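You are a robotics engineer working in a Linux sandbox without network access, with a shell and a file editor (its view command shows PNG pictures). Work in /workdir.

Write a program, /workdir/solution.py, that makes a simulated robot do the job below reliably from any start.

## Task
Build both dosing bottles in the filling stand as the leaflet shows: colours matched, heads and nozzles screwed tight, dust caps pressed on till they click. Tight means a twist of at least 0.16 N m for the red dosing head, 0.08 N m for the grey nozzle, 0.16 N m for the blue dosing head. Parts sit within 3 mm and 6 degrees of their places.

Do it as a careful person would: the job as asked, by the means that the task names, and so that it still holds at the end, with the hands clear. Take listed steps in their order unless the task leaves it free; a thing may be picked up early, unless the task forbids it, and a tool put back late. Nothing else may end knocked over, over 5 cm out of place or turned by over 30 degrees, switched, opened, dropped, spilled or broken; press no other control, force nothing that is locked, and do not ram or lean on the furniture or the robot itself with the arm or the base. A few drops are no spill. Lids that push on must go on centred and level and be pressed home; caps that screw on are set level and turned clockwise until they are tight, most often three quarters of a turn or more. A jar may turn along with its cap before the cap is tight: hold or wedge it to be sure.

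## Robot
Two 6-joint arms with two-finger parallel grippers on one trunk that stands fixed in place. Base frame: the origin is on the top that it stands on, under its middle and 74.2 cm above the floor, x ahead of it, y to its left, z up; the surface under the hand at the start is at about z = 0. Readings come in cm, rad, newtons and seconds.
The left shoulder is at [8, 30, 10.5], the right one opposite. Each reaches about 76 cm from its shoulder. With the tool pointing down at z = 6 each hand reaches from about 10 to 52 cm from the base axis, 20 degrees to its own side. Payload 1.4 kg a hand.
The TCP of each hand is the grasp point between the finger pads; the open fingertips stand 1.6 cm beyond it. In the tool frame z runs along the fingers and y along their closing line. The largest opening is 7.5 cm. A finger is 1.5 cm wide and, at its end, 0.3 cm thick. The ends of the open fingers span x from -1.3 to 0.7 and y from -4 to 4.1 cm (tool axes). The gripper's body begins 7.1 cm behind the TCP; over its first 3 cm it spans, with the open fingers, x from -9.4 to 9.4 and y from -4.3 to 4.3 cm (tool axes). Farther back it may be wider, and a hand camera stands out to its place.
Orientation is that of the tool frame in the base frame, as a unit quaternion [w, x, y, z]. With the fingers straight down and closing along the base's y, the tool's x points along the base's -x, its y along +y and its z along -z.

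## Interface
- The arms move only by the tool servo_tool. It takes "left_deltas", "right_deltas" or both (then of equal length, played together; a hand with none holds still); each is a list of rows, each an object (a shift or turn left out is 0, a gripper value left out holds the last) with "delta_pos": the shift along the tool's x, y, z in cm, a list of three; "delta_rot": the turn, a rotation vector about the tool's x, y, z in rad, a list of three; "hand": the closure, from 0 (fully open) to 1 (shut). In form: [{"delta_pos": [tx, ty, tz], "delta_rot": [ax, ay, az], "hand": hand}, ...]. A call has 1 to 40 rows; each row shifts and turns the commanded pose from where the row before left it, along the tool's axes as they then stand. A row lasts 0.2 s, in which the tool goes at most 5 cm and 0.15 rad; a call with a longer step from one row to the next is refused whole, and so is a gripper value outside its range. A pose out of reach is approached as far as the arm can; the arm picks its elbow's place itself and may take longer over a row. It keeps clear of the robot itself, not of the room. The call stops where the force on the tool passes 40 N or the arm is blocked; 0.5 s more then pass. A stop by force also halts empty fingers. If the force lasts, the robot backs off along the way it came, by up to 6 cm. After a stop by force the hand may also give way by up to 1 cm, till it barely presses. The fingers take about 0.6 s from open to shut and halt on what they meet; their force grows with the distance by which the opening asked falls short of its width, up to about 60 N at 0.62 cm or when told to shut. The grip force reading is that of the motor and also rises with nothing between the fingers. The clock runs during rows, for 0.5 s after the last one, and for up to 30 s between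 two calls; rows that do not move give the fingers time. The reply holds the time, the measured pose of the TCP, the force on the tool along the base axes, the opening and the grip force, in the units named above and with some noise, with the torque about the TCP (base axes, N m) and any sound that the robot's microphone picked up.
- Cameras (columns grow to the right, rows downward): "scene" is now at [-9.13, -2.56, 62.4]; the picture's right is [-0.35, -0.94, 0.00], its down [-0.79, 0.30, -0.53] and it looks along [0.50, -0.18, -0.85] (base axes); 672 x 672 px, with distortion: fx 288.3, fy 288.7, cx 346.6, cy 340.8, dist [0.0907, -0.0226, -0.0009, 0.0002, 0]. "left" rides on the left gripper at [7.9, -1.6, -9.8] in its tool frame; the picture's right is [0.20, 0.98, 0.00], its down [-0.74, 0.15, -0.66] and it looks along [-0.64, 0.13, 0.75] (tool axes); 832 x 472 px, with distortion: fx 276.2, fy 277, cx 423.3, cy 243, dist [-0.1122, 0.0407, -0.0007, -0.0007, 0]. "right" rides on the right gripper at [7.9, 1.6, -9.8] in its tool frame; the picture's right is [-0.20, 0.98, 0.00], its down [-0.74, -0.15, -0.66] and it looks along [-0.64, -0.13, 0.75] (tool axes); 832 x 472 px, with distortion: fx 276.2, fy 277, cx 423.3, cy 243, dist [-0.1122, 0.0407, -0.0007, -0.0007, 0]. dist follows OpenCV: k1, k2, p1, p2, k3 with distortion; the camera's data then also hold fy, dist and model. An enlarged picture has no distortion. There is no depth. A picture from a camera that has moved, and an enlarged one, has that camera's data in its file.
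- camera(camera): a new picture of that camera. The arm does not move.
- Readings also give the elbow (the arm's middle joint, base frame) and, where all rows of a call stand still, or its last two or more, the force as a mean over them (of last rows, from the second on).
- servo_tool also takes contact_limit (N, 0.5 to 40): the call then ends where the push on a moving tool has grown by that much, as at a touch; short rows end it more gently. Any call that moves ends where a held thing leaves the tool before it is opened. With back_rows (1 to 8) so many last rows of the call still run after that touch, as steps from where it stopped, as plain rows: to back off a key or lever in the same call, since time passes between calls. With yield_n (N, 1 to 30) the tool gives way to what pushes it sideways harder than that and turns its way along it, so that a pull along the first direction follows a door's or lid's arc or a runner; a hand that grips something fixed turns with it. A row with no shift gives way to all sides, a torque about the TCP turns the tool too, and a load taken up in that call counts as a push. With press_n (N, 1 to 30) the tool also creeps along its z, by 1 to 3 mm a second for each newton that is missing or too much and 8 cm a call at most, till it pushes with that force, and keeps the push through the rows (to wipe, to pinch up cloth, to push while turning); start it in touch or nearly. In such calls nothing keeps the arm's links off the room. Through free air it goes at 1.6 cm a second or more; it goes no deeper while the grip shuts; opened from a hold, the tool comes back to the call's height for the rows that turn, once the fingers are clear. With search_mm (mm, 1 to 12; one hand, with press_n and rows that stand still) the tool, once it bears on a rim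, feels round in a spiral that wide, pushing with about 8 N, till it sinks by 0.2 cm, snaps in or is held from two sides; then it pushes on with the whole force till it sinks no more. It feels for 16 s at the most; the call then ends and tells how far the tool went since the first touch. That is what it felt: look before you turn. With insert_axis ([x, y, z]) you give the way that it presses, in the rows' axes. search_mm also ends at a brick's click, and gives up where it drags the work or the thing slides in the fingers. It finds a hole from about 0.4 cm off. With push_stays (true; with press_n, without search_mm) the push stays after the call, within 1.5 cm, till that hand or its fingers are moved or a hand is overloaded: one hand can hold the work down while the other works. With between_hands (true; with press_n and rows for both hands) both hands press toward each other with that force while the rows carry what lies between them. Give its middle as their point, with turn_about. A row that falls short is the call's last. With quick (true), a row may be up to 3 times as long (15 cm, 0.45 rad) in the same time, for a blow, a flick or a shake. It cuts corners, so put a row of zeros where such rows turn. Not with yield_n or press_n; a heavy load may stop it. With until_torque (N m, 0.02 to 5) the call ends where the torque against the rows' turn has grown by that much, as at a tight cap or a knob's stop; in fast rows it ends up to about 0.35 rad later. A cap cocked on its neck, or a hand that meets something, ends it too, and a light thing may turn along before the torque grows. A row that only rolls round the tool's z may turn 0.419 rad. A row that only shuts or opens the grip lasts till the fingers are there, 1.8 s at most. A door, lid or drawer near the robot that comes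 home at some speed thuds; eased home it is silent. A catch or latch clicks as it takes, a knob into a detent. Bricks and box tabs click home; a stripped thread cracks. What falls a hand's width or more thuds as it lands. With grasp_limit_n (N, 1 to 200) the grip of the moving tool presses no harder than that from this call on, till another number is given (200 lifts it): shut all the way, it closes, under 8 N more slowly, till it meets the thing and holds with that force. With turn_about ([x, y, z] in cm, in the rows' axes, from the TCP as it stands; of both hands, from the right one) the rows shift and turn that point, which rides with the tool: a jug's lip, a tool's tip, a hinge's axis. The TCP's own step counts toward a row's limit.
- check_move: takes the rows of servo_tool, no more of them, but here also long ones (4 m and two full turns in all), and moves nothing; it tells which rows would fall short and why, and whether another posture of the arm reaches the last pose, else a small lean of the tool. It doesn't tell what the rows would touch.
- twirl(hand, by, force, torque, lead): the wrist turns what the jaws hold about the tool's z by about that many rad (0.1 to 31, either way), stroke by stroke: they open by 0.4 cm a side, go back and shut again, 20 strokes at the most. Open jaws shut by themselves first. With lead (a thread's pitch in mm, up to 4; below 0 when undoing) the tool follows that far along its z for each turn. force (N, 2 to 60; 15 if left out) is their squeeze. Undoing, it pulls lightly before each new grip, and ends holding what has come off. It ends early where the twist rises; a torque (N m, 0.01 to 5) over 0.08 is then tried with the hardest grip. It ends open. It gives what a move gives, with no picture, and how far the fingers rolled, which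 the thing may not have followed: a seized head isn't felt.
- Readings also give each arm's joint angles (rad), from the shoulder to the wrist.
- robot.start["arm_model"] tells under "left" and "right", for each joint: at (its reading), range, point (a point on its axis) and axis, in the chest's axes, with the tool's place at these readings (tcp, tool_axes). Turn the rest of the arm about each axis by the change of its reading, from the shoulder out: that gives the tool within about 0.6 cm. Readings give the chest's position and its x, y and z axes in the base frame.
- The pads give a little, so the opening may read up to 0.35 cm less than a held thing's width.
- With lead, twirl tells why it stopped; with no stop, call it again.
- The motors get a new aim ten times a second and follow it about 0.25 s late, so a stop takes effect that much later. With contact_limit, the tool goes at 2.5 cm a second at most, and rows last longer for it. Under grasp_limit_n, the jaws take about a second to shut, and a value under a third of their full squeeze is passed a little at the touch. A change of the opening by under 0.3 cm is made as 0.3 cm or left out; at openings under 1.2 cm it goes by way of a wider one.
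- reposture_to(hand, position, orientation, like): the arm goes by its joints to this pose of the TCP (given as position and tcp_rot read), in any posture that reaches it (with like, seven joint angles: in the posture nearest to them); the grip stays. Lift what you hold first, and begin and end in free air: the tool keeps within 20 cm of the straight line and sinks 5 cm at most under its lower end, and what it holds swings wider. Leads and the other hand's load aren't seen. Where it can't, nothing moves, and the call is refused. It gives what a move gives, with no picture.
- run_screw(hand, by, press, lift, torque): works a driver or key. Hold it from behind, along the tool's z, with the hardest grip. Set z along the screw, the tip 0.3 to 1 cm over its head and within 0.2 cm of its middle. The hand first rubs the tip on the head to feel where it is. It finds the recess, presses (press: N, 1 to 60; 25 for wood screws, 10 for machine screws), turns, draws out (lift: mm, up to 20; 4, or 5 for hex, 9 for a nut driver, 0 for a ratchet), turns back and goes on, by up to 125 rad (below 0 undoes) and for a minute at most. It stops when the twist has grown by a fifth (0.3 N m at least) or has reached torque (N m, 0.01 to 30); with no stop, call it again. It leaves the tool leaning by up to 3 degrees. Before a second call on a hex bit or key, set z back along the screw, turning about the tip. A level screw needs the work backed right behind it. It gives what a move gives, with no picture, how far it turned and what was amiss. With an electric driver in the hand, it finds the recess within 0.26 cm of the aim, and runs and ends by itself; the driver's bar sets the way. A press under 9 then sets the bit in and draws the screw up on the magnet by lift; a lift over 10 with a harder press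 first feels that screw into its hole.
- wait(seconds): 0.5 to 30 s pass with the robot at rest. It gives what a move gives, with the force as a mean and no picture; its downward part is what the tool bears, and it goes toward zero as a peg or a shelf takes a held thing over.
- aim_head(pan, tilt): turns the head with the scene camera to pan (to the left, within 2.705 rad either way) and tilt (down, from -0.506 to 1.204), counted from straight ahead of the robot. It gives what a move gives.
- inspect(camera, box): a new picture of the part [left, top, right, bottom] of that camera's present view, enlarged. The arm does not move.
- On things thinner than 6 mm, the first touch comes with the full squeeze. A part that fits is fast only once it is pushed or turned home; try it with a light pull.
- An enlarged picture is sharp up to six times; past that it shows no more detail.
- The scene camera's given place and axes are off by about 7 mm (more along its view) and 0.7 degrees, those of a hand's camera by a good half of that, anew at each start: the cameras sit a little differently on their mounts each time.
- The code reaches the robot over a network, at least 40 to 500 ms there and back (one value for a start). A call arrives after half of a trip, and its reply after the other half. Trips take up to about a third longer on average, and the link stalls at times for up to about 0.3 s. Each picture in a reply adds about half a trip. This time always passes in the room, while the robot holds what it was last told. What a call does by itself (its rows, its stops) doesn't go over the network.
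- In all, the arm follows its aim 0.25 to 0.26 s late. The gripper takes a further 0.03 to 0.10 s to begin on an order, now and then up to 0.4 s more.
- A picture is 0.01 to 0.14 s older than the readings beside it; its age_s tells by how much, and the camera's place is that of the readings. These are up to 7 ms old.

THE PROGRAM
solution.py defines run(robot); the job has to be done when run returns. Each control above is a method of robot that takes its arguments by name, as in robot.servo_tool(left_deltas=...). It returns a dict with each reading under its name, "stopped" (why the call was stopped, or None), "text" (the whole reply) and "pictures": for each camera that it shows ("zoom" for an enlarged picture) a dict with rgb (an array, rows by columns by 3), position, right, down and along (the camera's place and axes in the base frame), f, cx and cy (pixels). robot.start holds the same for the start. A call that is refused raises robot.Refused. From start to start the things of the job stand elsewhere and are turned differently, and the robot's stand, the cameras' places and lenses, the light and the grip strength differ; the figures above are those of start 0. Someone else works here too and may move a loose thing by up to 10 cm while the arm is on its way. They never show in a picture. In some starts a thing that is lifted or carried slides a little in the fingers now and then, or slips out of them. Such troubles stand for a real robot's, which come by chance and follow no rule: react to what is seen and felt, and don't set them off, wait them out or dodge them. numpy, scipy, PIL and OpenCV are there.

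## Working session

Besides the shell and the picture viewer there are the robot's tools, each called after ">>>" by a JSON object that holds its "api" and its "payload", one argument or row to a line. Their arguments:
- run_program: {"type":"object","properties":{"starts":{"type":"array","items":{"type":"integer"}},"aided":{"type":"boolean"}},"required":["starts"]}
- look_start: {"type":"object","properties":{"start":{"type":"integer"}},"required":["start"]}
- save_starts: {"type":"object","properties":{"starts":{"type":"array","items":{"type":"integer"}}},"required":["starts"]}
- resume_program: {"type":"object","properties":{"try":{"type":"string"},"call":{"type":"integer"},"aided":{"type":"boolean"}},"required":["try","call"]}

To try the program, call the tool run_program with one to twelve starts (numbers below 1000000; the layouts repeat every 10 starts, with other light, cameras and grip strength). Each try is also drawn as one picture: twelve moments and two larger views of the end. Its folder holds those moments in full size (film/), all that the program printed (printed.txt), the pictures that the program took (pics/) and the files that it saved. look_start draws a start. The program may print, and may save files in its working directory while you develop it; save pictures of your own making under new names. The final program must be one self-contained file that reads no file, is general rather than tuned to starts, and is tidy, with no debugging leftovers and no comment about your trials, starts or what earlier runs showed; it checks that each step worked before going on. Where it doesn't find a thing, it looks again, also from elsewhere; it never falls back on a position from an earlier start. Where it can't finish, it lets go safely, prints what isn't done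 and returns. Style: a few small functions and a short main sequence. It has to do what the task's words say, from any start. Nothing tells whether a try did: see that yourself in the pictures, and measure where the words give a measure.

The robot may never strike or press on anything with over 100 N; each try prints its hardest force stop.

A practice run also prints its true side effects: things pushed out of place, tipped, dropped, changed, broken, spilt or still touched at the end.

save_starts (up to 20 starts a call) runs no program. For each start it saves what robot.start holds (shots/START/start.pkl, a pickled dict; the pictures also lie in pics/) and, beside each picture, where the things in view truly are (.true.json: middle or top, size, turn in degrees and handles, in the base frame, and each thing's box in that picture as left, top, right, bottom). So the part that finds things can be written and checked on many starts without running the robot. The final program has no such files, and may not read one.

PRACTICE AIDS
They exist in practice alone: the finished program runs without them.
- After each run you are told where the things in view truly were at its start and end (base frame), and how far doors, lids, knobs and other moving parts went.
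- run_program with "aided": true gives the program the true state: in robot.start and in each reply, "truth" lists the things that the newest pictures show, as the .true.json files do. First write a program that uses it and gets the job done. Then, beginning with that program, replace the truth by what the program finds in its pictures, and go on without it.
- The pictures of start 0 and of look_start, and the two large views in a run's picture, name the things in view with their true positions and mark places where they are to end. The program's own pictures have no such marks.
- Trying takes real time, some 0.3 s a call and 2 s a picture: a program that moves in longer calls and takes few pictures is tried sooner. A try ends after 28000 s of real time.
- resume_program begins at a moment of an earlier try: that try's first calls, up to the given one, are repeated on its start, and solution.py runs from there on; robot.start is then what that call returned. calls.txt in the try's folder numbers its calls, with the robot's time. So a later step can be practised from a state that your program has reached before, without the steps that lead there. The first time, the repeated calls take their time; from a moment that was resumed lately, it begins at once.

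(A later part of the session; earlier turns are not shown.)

```bash
cd /workdir; d=$(ls -d runs/* | tail -1); sed "s/' collar[^']*',//; s/24.[0-9], -33.[0-9], //g" $d/printed.txt | cut -c1-220
```

```text
[' bottle [5.4] y16.0 t0',  ' head [11.5] y-35.0 t0', ' nozzle [14.8] y163.0 t0']
[' bottle [5.4] y16.0 t0',  ' head [11.5] y-35.0 t0', ' nozzle [14.8] y163.0 t0']
   settled 1 [-0.001 -0.03 ]
 491.8 regrip [ 24.619 -33.72   15.295]  F [ 0.   0.2 -0.1] M [0.0, 0.0, 0.0] w 2.12 39.5 lag [ 0  2  4 -1  1  1]
yaw 0.48 F8 [ 24.74  -33.644  15.283] [-0.   0.2  0.7] F [-1.7  0.8  6.3] M [-0.04, -0.01, 0.01] lag6 -0.016 [' bottle [5.4] y15.0 t0',  ' head [11.5] y-35.0 t0', ' nozzle [14.8] y134.0 t0']
yaw -0.04 F8 [ 24.674 -33.698  15.26 ] [-0.  -0.   0.8] F [-0.8 -0.5  6.2] M [-0.1, 0.0, 0.04] lag6 -0.019 [' bottle [5.4] y15.0 t0',  ' head [11.5] y-36.0 t0', ' nozzle [14.7] y104.0 t0']
yaw -0.56 F8 [ 24.705 -33.654  15.238] [-0.2  0.   0.7] F [0.9 0.6 7.5] M [-0.1, 0.05, 0.03] lag6 -0.015 [' bottle [5.4] y14.0 t0',  ' head [11.5] y-36.0 t0', ' nozzle [14.7] y75.0 t0']
yaw -1.08 F8 [ 24.671 -33.706  15.247] [-0.2 -0.1  0.9] F [1.5 0.1 9.6] M [-0.05, 0.11, 0.05] lag6 -0.021 [' bottle [5.4] y14.0 t0',  ' head [11.5] y-36.0 t0', ' nozzle [14.7] y45.0 t0']
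yaw -1.60 F8 [ 24.637 -33.635  15.206] [-0.3 -0.1  0.6] F [ 1.3 -0.3  8.2] M [-0.01, 0.13, 0.01] lag6 -0.014 [' bottle [5.4] y14.0 t0',  ' head [11.5] y-37.0 t1', ' nozzle [14.7] y15.0 t1']
   settled 1 [0.043 0.002]
 514.5 regrip [ 24.65  -33.679  15.213]  F [-0.4  0.2 -0.3] M [-0.02, -0.02, -0.03] w 2.12 38.2 lag [-1  1  4  0  1  0]
yaw 0.48 F8 [ 24.82  -33.627  15.178] [ 0.2 -0.1  0.8] F [-1.1  0.2  5.4] M [-0.04, -0.06, 0.01] lag6 -0.019 [' bottle [5.4] y13.0 t0',  ' head [11.5] y-38.0 t0', ' nozzle [14.7] y-14.0 t0']
yaw -0.04 F8 [ 24.745 -33.721  15.156] [ 0.1 -0.4  0.6] F [-1.6  0.4  6.3] M [-0.13, 0.02, 0.03] lag6 -0.019 [' bottle [5.4] y13.0 t0',  ' head [11.5] y-38.0 t0', ' nozzle [14.7] y-44.0 t0']
yaw -0.56 F8 [ 24.774 -33.721  15.143] [-0.  -0.2  0.5] F [0.2 0.5 8.7] M [-0.08, 0.03, 0.05] lag6 -0.016 [' bottle [5.4] y12.0 t0',  ' head [11.5] y-39.0 t0', ' nozzle [14.7] y-74.0 t0']
yaw -1.08 F8 [ 24.735 -33.722  15.137] [-0.3 -0.3  0.5] F [ 1.8 -0.5  9.1] M [-0.05, 0.12, 0.05] lag6 -0.015 [' bottle [5.4] y12.0 t0',  ' head [11.5] y-39.0 t0', ' nozzle [14.7] y-104.0 t1']
yaw -1.60 F8 [ 24.628 -33.739  15.113] [-0.2 -0.   0.8] F [ 1.1 -0.5  8.9] M [-0.06, 0.15, 0.01] lag6 -0.021 [' bottle [5.4] y12.0 t0',  ' head [11.5] y-39.0 t0', ' nozzle [14.6] y-133.0 t1']
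   settled 1 [0.039 0.013]
 536.8 regrip [ 24.617 -33.675  15.06 ]  F [-0.1  0.1 -0.6] M [0.01, -0.02, -0.01] w 2.16 39.4 lag [ 0 -1  6 -2  3  1]
yaw 0.48 F8 [ 24.721 -33.566  15.023] [ 0.3 -0.1  1.1] F [-0.6 -0.1  5.9] M [0.01, 0.01, 0.07] lag6 -0.022 [' bottle [5.4] y11.0 t0',  ' head [11.5] y-39.0 t0', ' nozzle [14.6] y-162.0 t0']
yaw -0.04 F8 [ 24.739 -33.606  15.024] [ 0.2 -0.3  0.6] F [-0.3 -0.3  6.3] M [0.01, 0.01, 0.08] lag6 -0.015 [' bottle [5.4] y11.0 t0',  ' head [11.5] y-40.0 t0', ' nozzle [14.6] y167.0 t0']
yaw -0.56 F8 [ 24.749 -33.654  15.015] [ 0.  -0.3  0.7] F [ 0.9 -0.3  9.3] M [-0.08, 0.07, 0.04] lag6 -0.018 [' bottle [5.4] y11.0 t0',  ' head [11.5] y-40.0 t0', ' nozzle [14.6] y138.0 t0']
yaw -1.08 F8 [ 24.794 -33.694  15.001] [-0.1  0.   0.8] F [1.3 0.2 8.6] M [-0.04, 0.01, 0.03] lag6 -0.018 [' bottle [5.4] y10.0 t0',  ' head [11.5] y-40.0 t0', ' nozzle [14.6] y108.0 t0']
yaw -1.60 F8 [ 24.678 -33.708  15.004] [-0.2 -0.   0.6] F [1.7 0.  8.6] M [-0.04, 0.09, 0.01] lag6 -0.017 [' bottle [5.4] y10.0 t0',  ' head [11.5] y-40.0 t0', ' nozzle [14.6] y78.0 t0']
   settled 0 [ 0.043 -0.046]
 558.5 regrip [ 24.664 -33.715  15.074]  F [1.1 0.3 0.2] M [0.01, 0.02, 0.01] w 2.16 38.5 lag [ 3  2  5 -2  3  4]
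yaw 0.48 F8 [ 24.731 -33.627  15.037] [ 0.2 -0.1  0.6] F [-1.9  0.8  5.9] M [-0.09, -0.05, 0.06] lag6 -0.016 [' bottle [5.4] y9.0 t0',  ' head [11.5] y-41.0 t0', ' nozzle [14.6] y49.0 t0']
yaw -0.04 F8 [ 24.691 -33.593  15.05 ] [ 0.  -0.1  0.7] F [-1.8  0.2  6.7] M [-0.07, 0.06, 0.06] lag6 -0.015 [' bottle [5.4] y9.0 t0',  ' head [11.5] y-41.0 t0', ' nozzle [14.6] y19.0 t0']
yaw -0.56 F8 [ 24.737 -33.632  15.02 ] [-0.  -0.   1.1] F [ 0.3 -0.7  8.7] M [-0.07, 0.02, 0.01] lag6 -0.021 [' bottle [5.4] y9.0 t0',  ' head [11.5] y-42.0 t0', ' nozzle [14.5] y-10.0 t0']
yaw -1.08 F8 [ 24.676 -33.651  14.995] [-0.1 -0.1  0.8] F [ 1.3 -0.9  8.9] M [-0.08, 0.15, 0.07] lag6 -0.019 [' bottle [5.4] y8.0 t0',  ' head [11.5] y-42.0 t0', ' nozzle [14.5] y-40.0 t0']
yaw -1.60 F8 [ 24.627 -33.679  15.007] [-0.2 -0.2  0.4] F [ 2.  -1.2  8.6] M [-0.07, 0.13, 0.02] lag6 -0.015 [' bottle [5.4] y8.0 t0',  ' head [11.5] y-43.0 t1', ' nozzle [14.5] y-70.0 t1']
   settled 9 [ 0.046 -0.003]
 587.8 regrip [ 24.684 -33.68   15.014]  F [-0.7  0.4 -0.3] M [0.0, 0.0, 0.01] w 2.16 39.1 lag [-1  3  4 -2  1  2]
yaw 0.48 F8 [ 24.699 -33.607  14.972] [-0.2  0.1  0.9] F [-1.9 -0.3  5.8] M [-0.07, 0.01, 0.04] lag6 -0.016 [' bottle [5.4] y8.0 t0',  ' head [11.5] y-43.0 t0', ' nozzle [14.5] y-100.0 t0']
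yaw -0.04 F8 [ 24.658 -33.576  14.977] [-0.3 -0.1  0.8] F [-0.5 -0.3  6.9] M [-0.04, 0.13, 0.07] lag6 -0.011 [' bottle [5.4] y7.0 t0',  ' head [11.5] y-44.0 t0', ' nozzle [14.5] y-129.0 t0']
yaw -0.56 F8 [ 24.684 -33.687  14.953] [-0.3  0.   0.7] F [ 2.1 -0.3  9.2] M [-0.05, 0.08, 0.07] lag6 -0.015 [' bottle [5.4] y7.0 t0',  ' head [11.5] y-44.0 t0', ' nozzle [14.5] y-159.0 t0']
yaw -1.08 F8 [ 24.627 -33.751  14.922] [-0.2 -0.1  0.9] F [1.4 0.2 9.6] M [-0.06, 0.15, 0.03] lag6 -0.023 [' bottle [5.4] y6.0 t0',  ' head [11.5] y-44.0 t0', ' nozzle [14.5] y171.0 t1']
yaw -1.60 F8 [ 24.654 -33.639  14.942] [-0.2 -0.   0.3] F [ 1.5 -1.3  8.8] M [0.05, 0.1, 0.01] lag6 -0.008 [' bottle [5.4] y6.0 t0',  ' head [11.5] y-45.0 t1', ' nozzle [14.5] y141.0 t1']
   settled 4 [0.022 0.046]
 612.6 regrip [ 24.655 -33.631  14.955]  F [ 0.3 -0.1 -0.6] M [-0.01, 0.05, 0.01] w 2.16 39.3 lag [-1  3  3 -1  1  2]
yaw 0.48 F8 [ 24.723 -33.651  14.907] [0.4 0.1 0.7] F [-1.5  0.2  4.8] M [-0.05, 0.08, 0.07] lag6 -0.021 [' bottle [5.4] y6.0 t0',  ' head [11.5] y-45.0 t0', ' nozzle [14.4] y111.0 t0']
yaw -0.04 F8 [ 24.722 -33.614  14.911] [ 0.2 -0.   0.6] F [-0.9 -0.5  7.6] M [-0.03, 0.1, 0.03] lag6 -0.016 [' bottle [5.4] y5.0 t0',  ' head [11.5] y-45.0 t0', ' nozzle [14.4] y81.0 t0']
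yaw -0.56 F8 [ 24.806 -33.657  14.891] [0.2 0.  0.9] F [ 0.8 -0.1  9.4] M [-0.04, 0.05, -0.01] lag6 -0.022 [' bottle [5.4] y5.0 t0',  ' head [11.5] y-46.0 t0', ' nozzle [14.4] y52.0 t0']
yaw -1.08 F8 [ 24.76  -33.692  14.901] [-0.1  0.   0.8] F [ 0.7 -0.9  9. ] M [0.04, 0.05, 0.02] lag6 -0.018 [' bottle [5.4] y5.0 t0',  ' head [11.5] y-46.0 t0', ' nozzle [14.4] y22.0 t0']
yaw -1.60 F8 [ 24.695 -33.691  14.892] [-0.1 -0.   0.4] F [ 1.1 -0.1  8.5] M [0.0, 0.07, 0.04] lag6 -0.014 [' bottle [5.4] y5.0 t0',  ' head [11.5] y-46.0 t0', ' nozzle [14.4] y-8.0 t0']
   settled 1 [0.057 0.038]
 634.9 regrip [ 24.668 -33.642  14.752]  F [-0.7  1.1  0.7] M [0.02, 0.03, 0.05] w 2.16 38.9 lag [ 0  2  4 -1  1  1]
yaw 0.48 F8 [ 24.783 -33.609  14.716] [0.3 0.2 0.7] F [-1.6 -0.4  6.1] M [-0.01, -0.04, 0.03] lag6 -0.019 [' bottle [5.4] y4.0 t0',  ' head [11.5] y-46.0 t0', ' nozzle [14.4] y-37.0 t0']
yaw -0.04 F8 [ 24.74  -33.637  14.724] [ 0.2 -0.3  0.8] F [-1.8 -0.3  6.6] M [-0.03, 0.09, 0.04] lag6 -0.020 [' bottle [5.4] y4.0 t0',  ' head [11.5] y-47.0 t0', ' nozzle [14.4] y-67.0 t0']
yaw -0.56 F8 [ 24.74  -33.76   14.703] [ 0.1 -0.3  0.7] F [ 0.5  0.3 10. ] M [-0.08, 0.11, 0.04] lag6 -0.023 [' bottle [5.4] y4.0 t0',  ' head [11.5] y-47.0 t0', ' nozzle [14.4] y-97.0 t0']
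yaw -1.08 F8 [ 24.804 -33.713  14.692] [-0.2 -0.1  0.9] F [ 0.9 -0.6 10.4] M [-0.04, 0.08, 0.05] lag6 -0.019 [' bottle [5.4] y3.0 t0',  ' head [11.5] y-47.0 t0', ' nozzle [14.3] y-126.0 t0']
yaw -1.60 F8 [ 24.677 -33.736  14.684] [-0.2 -0.1  0.5] F [0.1 0.2 8.7] M [-0.04, 0.12, 0.04] lag6 -0.018 [' bottle [5.4] y3.0 t0',  ' head [11.5] y-48.0 t0', ' nozzle [14.3] y-157.0 t1']
       T stand [21.6, -38.4, 1.4] y-122.0 t0; bottle [5.4] y3.0 t0; collar [11.2] y179.0 t0; head [11.5] y-48.0 t0; nozzle [14.3] y-157.0 t0
       T stand [21.6, -38.4, 1.4] y-122.0 t0; bottle [5.4] y3.0 t0; collar [11.2] y179.0 t0; head [11.5] y-48.0 t0; nozzle [14.3] y-157.0 t0
stand [21.6, -38.4, 1.4] y-122.0 t0; bottle [5.4] y3.0 t0; collar [11.2] y179.0 t0; head [11.5] y-48.0 t0; nozzle [14.3] y-157.0 t0
```

```bash
cd /workdir; ls dev tmp runs | head -120; cat dev/lib0.py; cat dev/lib1.py
```

```text
dev:
ba.py
e1.py
e2.py
e3.py
e4.py
e5.py
e6.py
e7.py
e8.py
e9.py
lib0.py
lib1.py
mk.sh
prof0.py
vis0.py

runs:
002_start0
003_start3
004_start3
005_start1
006_start13
006_start3
007_start3
008_start3
009_start3
010_start3
011_start3
012_start3
013_start3
014_start3
015_start3
016_start3
017_start3
018_start3
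019_start3
020_start3
021_start3
022_start3
023_start3

tmp:
a.png
b.png
ba1.pkl
ba1.py
ba2.py
ba3.pkl
ba3.py
ba4.pkl
ba4.py
em.py
em2.py
fing.py
kin.py
mont.py
show.sh
t.py
import numpy as np, pickle, cv2
from scipy.spatial.transform import Rotation as Rot
np.set_printoptions(precision=3, suppress=True, linewidth=200)
UP=np.array([0,0,1.])
def rot(v): return Rot.from_rotvec(v).as_matrix()
def rvec(R): return Rot.from_matrix(R).as_rotvec()
def unit(v): return v/np.linalg.norm(v)
def wrap(a): return (a+np.pi)%(2*np.pi)-np.pi
def tool(yaw=0,lean=0): return rot([0,0,yaw])@rot([0,np.pi-lean,0])
def quat(R):
    q=Rot.from_matrix(R).as_quat(); return [float(q[3]),*map(float,q[:3])]
L1,L2,A2,L3,SH=26.405,25.225,np.arctan2(6.005,24.5),7.41,2.0
WT=np.array([-4.39,0,-16.63])
LO=np.array([-2.583,-1.536,0.035,-1.536,-1.536,-2.059]); HI=np.array([2.583,2.059,3.054,1.536,1.536,2.059])
def fk(q,y0):
    R=rot([0,0,q[0]]); p=np.array([6,y0,10.5])+R@[SH,0,0]
    R=R@rot([0,q[1],0]); p=p+R@[0,0,L1]
    R=R@rot([0,q[2]-np.pi/2,0]); p=p+R@[L2*np.cos(A2),0,L2*np.sin(A2)]
    R=R@rot([0,q[3]-np.pi/2,0]); p=p+R@[0,0,-L3]
    R=R@rot([-q[4],0,0])@rot([0,0,-q[5]])@np.diag([-1.,1,-1])
    return p-R@WT,R
def ik(p,R,y0):
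    w=p+R@WT-[6,y0,10.5]; q1=np.arctan2(w[1],w[0]); B=rot([0,0,-q1]); w=B@w; z=B@R[:,2]
    pitch=np.arctan2(-z[0],-z[2]); q5=-np.arcsin(z[1])
    j=w+L3*np.array([np.sin(pitch),0,np.cos(pitch)])-[SH,0,0]; d=np.hypot(j[0],j[2])
    c=(L1**2+L2**2-d*d)/(2*L1*L2)
    if abs(c)>1: return None
    q2=np.arctan2(j[0],j[2])-np.arccos((L1**2+d*d-L2**2)/(2*L1*d)); q3=np.pi-np.arccos(c)+A2
    q4=pitch-q2-q3+np.pi
    M=(rot([0,pitch,0])@rot([-q5,0,0])).T@B@R@np.diag([-1.,1,-1])
    return np.array([q1,q2,q3,q4,q5,-np.arctan2(M[1,0],M[0,0])])
def margin(q): return -1 if q is None else min((q-LO).min(),(HI-q).min())
class Arm:
    def __init__(s,robot,side):
        s.robot,s.side=robot,side; s.y0=30 if side=='left' else -30
        s.read(robot.start); s.cp,s.cR=s.p.copy(),s.R.copy()
    def read(s,r):
        s.r=r; g=lambda k:r[s.side+'_'+k]
        s.p=np.array(g('position')); q=g('tcp_rot'); s.R=Rot.from_quat([*q[1:],q[0]]).as_matrix()
        s.opening=g('opening'); s.force=np.array(g('force')); s.q=ik(s.p,s.R,s.y0); return r
    def rows(s,poses,hand=None):
        out=[]
        for p,R in poses:
            row={'delta_pos':(s.cR.T@(p-s.cp)).tolist(),'delta_rot':rvec(s.cR.T@R).tolist()}
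            if hand is not None: row['hand']=float(hand)
            out.append(row); s.cp,s.cR=np.array(p,float),R
        return out
    def play(s,poses,hand=None,**kw):
        poses=[k for a,b in zip([(s.cp,s.cR)]+poses,poses) for k in s.line(*b,4.8,.145,a)]
        for i in range(0,len(poses),40):
            r=s.read(s.robot.servo_tool(**{s.side+'_deltas':s.rows(poses[i:i+40],hand)},**kw))
            if r['stopped']: print('STOPPED',r['stopped']); break
        return r
    def line(s,p,R,step=2.5,turn=0.12,frm=None):
        p0,R0=frm or (s.cp,s.cR); p=np.array(p,float); v=rvec(R@R0.T)
        n=int(max(np.linalg.norm(p-p0)/step,np.linalg.norm(v)/turn))+1
        return [(p0+(p-p0)*k/n,rot(v*k/n)@R0) for k in range(1,n+1)]
    def go(s,p,R=None,hand=None,step=2.5,rest=2,**kw):
        L=s.line(p,s.cR if R is None else R,step); return s.play(L+[L[-1]]*rest,hand,**kw)
    def goq(s,q,hand=None,rest=2,step=.07):
        q0=ik(s.cp,s.cR,s.y0); n=int(max(np.abs(q-q0).max(),np.linalg.norm(rvec(fk(q,s.y0)[1]@s.cR.T))*.7)/step)+1
        L=[fk(q0+(q-q0)*k/n,s.y0) for k in range(1,n+1)]; return s.play(L+[L[-1]]*rest,hand)
    def absolute(s,p,R):
        r=s.read(s.robot.reposture_to(hand=s.side,position=list(map(float,p)),orientation=quat(R))); s.cp,s.cR=np.array(p,float),R; return r
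    def radial(s,p): return np.arctan2(p[1]-s.y0,p[0]-6)
    def pic(s): return s.robot.camera(camera=s.side)['pictures'][s.side]
def project(pic,P):
    P=np.atleast_2d(P)-pic['position']; x,y,z=P@pic['right'],P@pic['down'],P@pic['along']; x,y=x/z,y/z
    if 'dist' in pic:
        k1,k2,p1,p2,k3=pic['dist']; r2=x*x+y*y; g=1+k1*r2+k2*r2**2+k3*r2**3
        x,y=x*g+2*p1*x*y+p2*(r2+2*x*x),y*g+p1*(r2+2*y*y)+2*p2*x*y
    return np.c_[pic['cx']+pic['f']*x,pic['cy']+pic.get('fy',pic['f'])*y]
def zoom(robot,cam,pic,P,half):
    u,v=project(pic,P)[0]; H,W=pic['rgb'].shape[:2]; hw=half*W/H
    u=np.clip(u,hw,W-hw); v=np.clip(v,half,H-half)
    return robot.inspect(camera=cam,box=[int(u-hw),int(v-half),int(u+hw),int(v+half)])['pictures']['zoom']
def truth(r,name,near=None):
    c=[t for t in r['truth'] if t['name']==name]
    if near is not None: c.sort(key=lambda t:np.linalg.norm(np.array(t['centre'][:2])-near[:2]))
    return c[0] if c else None
TH3=np.array([-0.0043,0.0108,-0.0001,-0.0332,-0.0246,0.02,-0.208,0.0314,-0.1885,0.0028,-0.0054,0.0183,-0.7157,-0.3276,-0.2429,-0.0026,-0.0141,-0.0007,0.0032,0.0004,0.0006,0.0008,0.0022,0.0011]); TIP3=np.array([.288,.075,-.157])
MID=np.array([0,.002,.004,-.001,.001,.001]); DEAD=np.array([.008,.013,.019,.015,.012,.011])
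def jac(q,y0):
    p,R=fk(q,y0); J=[]
    for e in np.eye(6):
        p1,R1=fk(q+1e-5*e,y0); J.append(np.r_[p1-p,rvec(R1@R.T)]/1e-5)
    return np.array(J).T
class Cal(Arm):
    x=TH3; tip=TIP3; sg=np.zeros(6); lost=False
    def true(s,q,sg=0):
        x=s.x; p,R=fk(q+x[:6]+x[18:24]*sg,s.y0); p=p+R@x[6:9]; R=R@rot(x[9:12]); p=p+R@s.tip; B=rot(x[15:18]); o=np.array([6,s.y0,0]); return B@(p-o)+o+x[12:15],B@R
    def solve(s,p,R):
        x=s.x; B=rot(x[15:18]); o=np.array([6,s.y0,0]); p=B.T@(p-o-x[12:15])+o; R=B.T@R; p=p-R@s.tip; R=R@rot(-x[9:12]); q=ik(p-R@x[6:9],R,s.y0)
        return None if q is None else q-x[:6]
    @property
    def c(s): return ik(s.cp,s.cR,s.y0)
    def read(s,r):
        q0=getattr(s,'q',None); Arm.read(s,r)
        if q0 is not None: s.sg=np.clip(s.sg-(s.q-q0)/.003,-1,1)
        return r
    def now(s): return s.true(s.q,s.sg)
    def send(s,cs,hand=None,**kw):
        cs=[np.clip(c,LO+.002,HI-.002) for c in cs]; r=s.play([fk(c,s.y0) for c in cs],hand,**kw); s.extra(r); return r
    def extra(s,r):
        for k in r:
            if not (k.startswith(('left_','right_','chest','head','truth','pictures')) or k in('t','text','stopped') or 'allow a turn' in k): print('   !!',k,r[k])
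        if any('out of reach' in k for k in r) or r['stopped']:
            s.cp,s.cR=s.p.copy(),s.R.copy(); s.lost=True
    def check(s,qs):
        keep=s.cp,s.cR; rows=s.rows([fk(q,s.y0) for q in qs]); s.cp,s.cR=keep
        return s.robot.check_move(**{s.side+'_deltas':rows})
    def glide(s,qs,hand=None,rest=2,**kw):
        prev=s.q; cs=[]; sg=np.zeros(6)
        for q in qs:
            d=q-prev; mv=np.abs(d)>.003; sg=np.where(mv,np.sign(d),sg); prev=np.where(mv,q,prev); cs.append(q-MID+(DEAD+s.x[18:24])*sg)
        return s.send(cs+[cs[-1]]*rest,hand,**kw)
    def straight(s,p,R,step=1.5,**kw):
        L=s.line(p,R,step,.1,s.now()); qs=[s.solve(*k) for k in L]; assert min(map(margin,qs))>-.01,('limit',p,qs[-1]); return s.glide(qs,**kw)
    def swing(s,p,R,**kw):
        q=s.solve(p,R); assert margin(q)>-.01,('limit',p,q); n=int(max(np.abs(q-s.q).max(),np.linalg.norm(rvec(R@s.now()[1].T))*.8)/.08)+2
        return s.glide([s.q+(q-s.q)*k/n for k in range(1,n+1)],**kw)
    def relax(s,hand=None,n=1,**kw): return s.send([s.q-MID]*n,hand,**kw)
    def settle(s,xy,off=np.zeros(3),tol=.03,n=14):
        boost=np.zeros(2); js=[3,4]
        for i in range(n):
            p,R=s.now(); e=(np.array(xy[:2])-(p+R@off)[:2])
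            if np.hypot(*e)<tol: break
            J=jac(s.q,s.y0); J=J[:3]+np.cross(J[3:].T,R@off).T; dq=np.linalg.solve(J[:2,js],e); mv=np.abs(dq)*np.linalg.norm(J[:2,js],axis=0)>tol*.6
            q0=s.q; c=q0-MID; c[js]+=mv*(dq+np.sign(dq)*(DEAD[js]+boost)); s.send([c])
            boost=np.where(mv&(np.abs(s.q-q0)[js]<.0012),boost+.0015,0)
        s.relax(); p,R=s.now(); print('   settled',i,(p+R@off)[:2]-xy[:2])
    def dip(s,dz,**kw):
        J=jac(s.q,s.y0); d=-dz/J[2,1]; c=s.q-MID; c[1]+=np.sign(d)*DEAD[1]; n=int(abs(dz)/.25)+1
        return s.send([c+np.eye(6)[1]*d*k/n for k in range(1,n+1)],**kw)
    def tell(s,tag,p=None,R=None):
        p1,R1=s.now(); print('%6.1f'%s.r['t'],tag,p1,'' if p is None else 'err %s %s'%(p1-p,np.degrees(rvec(R1@R.T)).round(1)),'F',s.force,'M',s.r[s.side+'_moment'],'w',s.opening,s.r[s.side+'_finger_force'],'lag',((s.q-s.c)*1000).round().astype(int))
    def grip(s,w,n=4,**kw): return s.relax(1-w/7.5,n,**kw)
SHORT={'iron oxide bottle':'bottle','cobalt oxide bottle':'bottle','pin guide':'guide','dosing pin':'pin','hanger collar':'collar','red dosing head':'head','blue dosing head':'head','grey nozzle':'nozzle','red dust cap':'cap','blue dust cap':'cap','filling stand':'stand'}
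def snap(robot,a,P=None,half=70):
    if P is None: r=robot.inspect(camera=a.side,box=[290,130,550,278])
    else:
        u,v=project(a.base_pic,P)[0]; r=robot.inspect(camera=a.side,box=[int(u-half*1.76),int(v-half),int(u+half*1.76),int(v+half)])
    o=[]
    for t in r.get('truth',[]):
        if t['name'] in SHORT and np.hypot(*(np.array(t['centre'][:2])-(a.now()[0][:2] if P is None else P[:2])))<(3 if t['name']!='filling stand' else 8): o.append('%s %s y%s t%s'%(SHORT[t['name']],t['centre'],t.get('yaw'),t.get('tilt')))
    print('       T','; '.join(o))
def pick(robot,a,xy,z,w,force,lean=.18,roll=0,up=13):
    R=tool(a.radial(xy)+roll,lean); p=np.array([*xy,z])
    a.swing(np.array([*xy,13.]),R,hand=1-min(7.5,w+2)/7.5); a.straight(p+[0,0,2.5],R); a.straight(p,R,.6); a.settle(p,tol=.04); a.tell('at part',p,R)
    a.grip(0,7,grasp_limit_n=force); a.tell('gripped',p,R); a.straight(p+[0,0,2.5],R,.6); a.straight(np.array([*xy,up]),R); snap(robot,a)
def put(robot,a,xy,z0,z1,up,lean=.18,roll=0,dip=.6,foot=0):
    R=tool(a.radial(xy)+roll,lean); p=np.array([*xy,z0])
    a.swing(np.array([*xy,up]),R); a.straight(p,R,.6); a.tell('over',p,R); a.settle(p,R.T@[0,0,-foot]); snap(robot,a)
    a.dip(dip); a.tell('dipped',p,R)
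    p=np.array([*xy,z1]); a.straight(p,R,.3); a.tell('down',p,R); snap(robot,a); return p,R
RED=np.array([21.577,-38.369])+rot([0,0,-2.128])[:2,:2]@[-5.58,0]
def setup(robot):
    a=Cal(robot,'right'); b=Arm(robot,'left')
    b.absolute(np.array([40,19,14.]),tool(-np.pi/2-.25,.7)); b.base_pic=b.pic()
    class B: side='left'; base_pic=b.base_pic
    return a,lambda z=11,h=40:snap(robot,B(),np.array([*RED,z]),h)

def tr(a):
    o=[]
    for t in a.r.get('truth',[]):
        if t['name'] in SHORT and np.hypot(*(np.array(t['centre'][:2])-RED))<(2 if t['name']!='filling stand' else 8): o.append('%s %s y%s t%s'%(SHORT[t['name']],t['centre'],t.get('yaw'),t.get('tilt')))
    return '; '.join(o)
def resync(a): a.absolute(a.p+[0,0,.5],a.R)
KP=np.array([80,80,80,10,10,10.])
def adopt(robot):
    a=Cal(robot,'right'); a.cp,a.cR=fk(a.q-MID,a.y0); return a
def push(a,q,F):
    return jac(q,a.y0)[2]*-F/100/KP
def brief(a): return [k for k in tr(a).split(';') if 'guide' not in k and 'pin' not in k and '[21.6, -38.4, 1.4] y-122.0 t0' not in k]
def turn(a,xy,yaw,by,F,lean=0):
    z=a.now()[0][2]; n=int(abs(by)/.1)+1; qs=[a.solve(np.array([*xy,z]),tool(yaw+by*k/n,lean)) for k in range(n+1)]
    cs=[q-MID+DEAD*np.clip((q-p)/.003,-1,1)*.9+push(a,q,F) for p,q in zip(qs,qs[1:])]; a.send(cs+[cs[-1]]*2); yaw+=by
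    p,R=a.now(); print('yaw %.2f F%d'%(yaw,F),p,np.degrees(rvec(R@tool(yaw,lean).T)).round(1),'F',a.force,'M',a.r['right_moment'],'lag6 %.3f'%(a.q-a.c)[5],brief(a))
    return yaw
```

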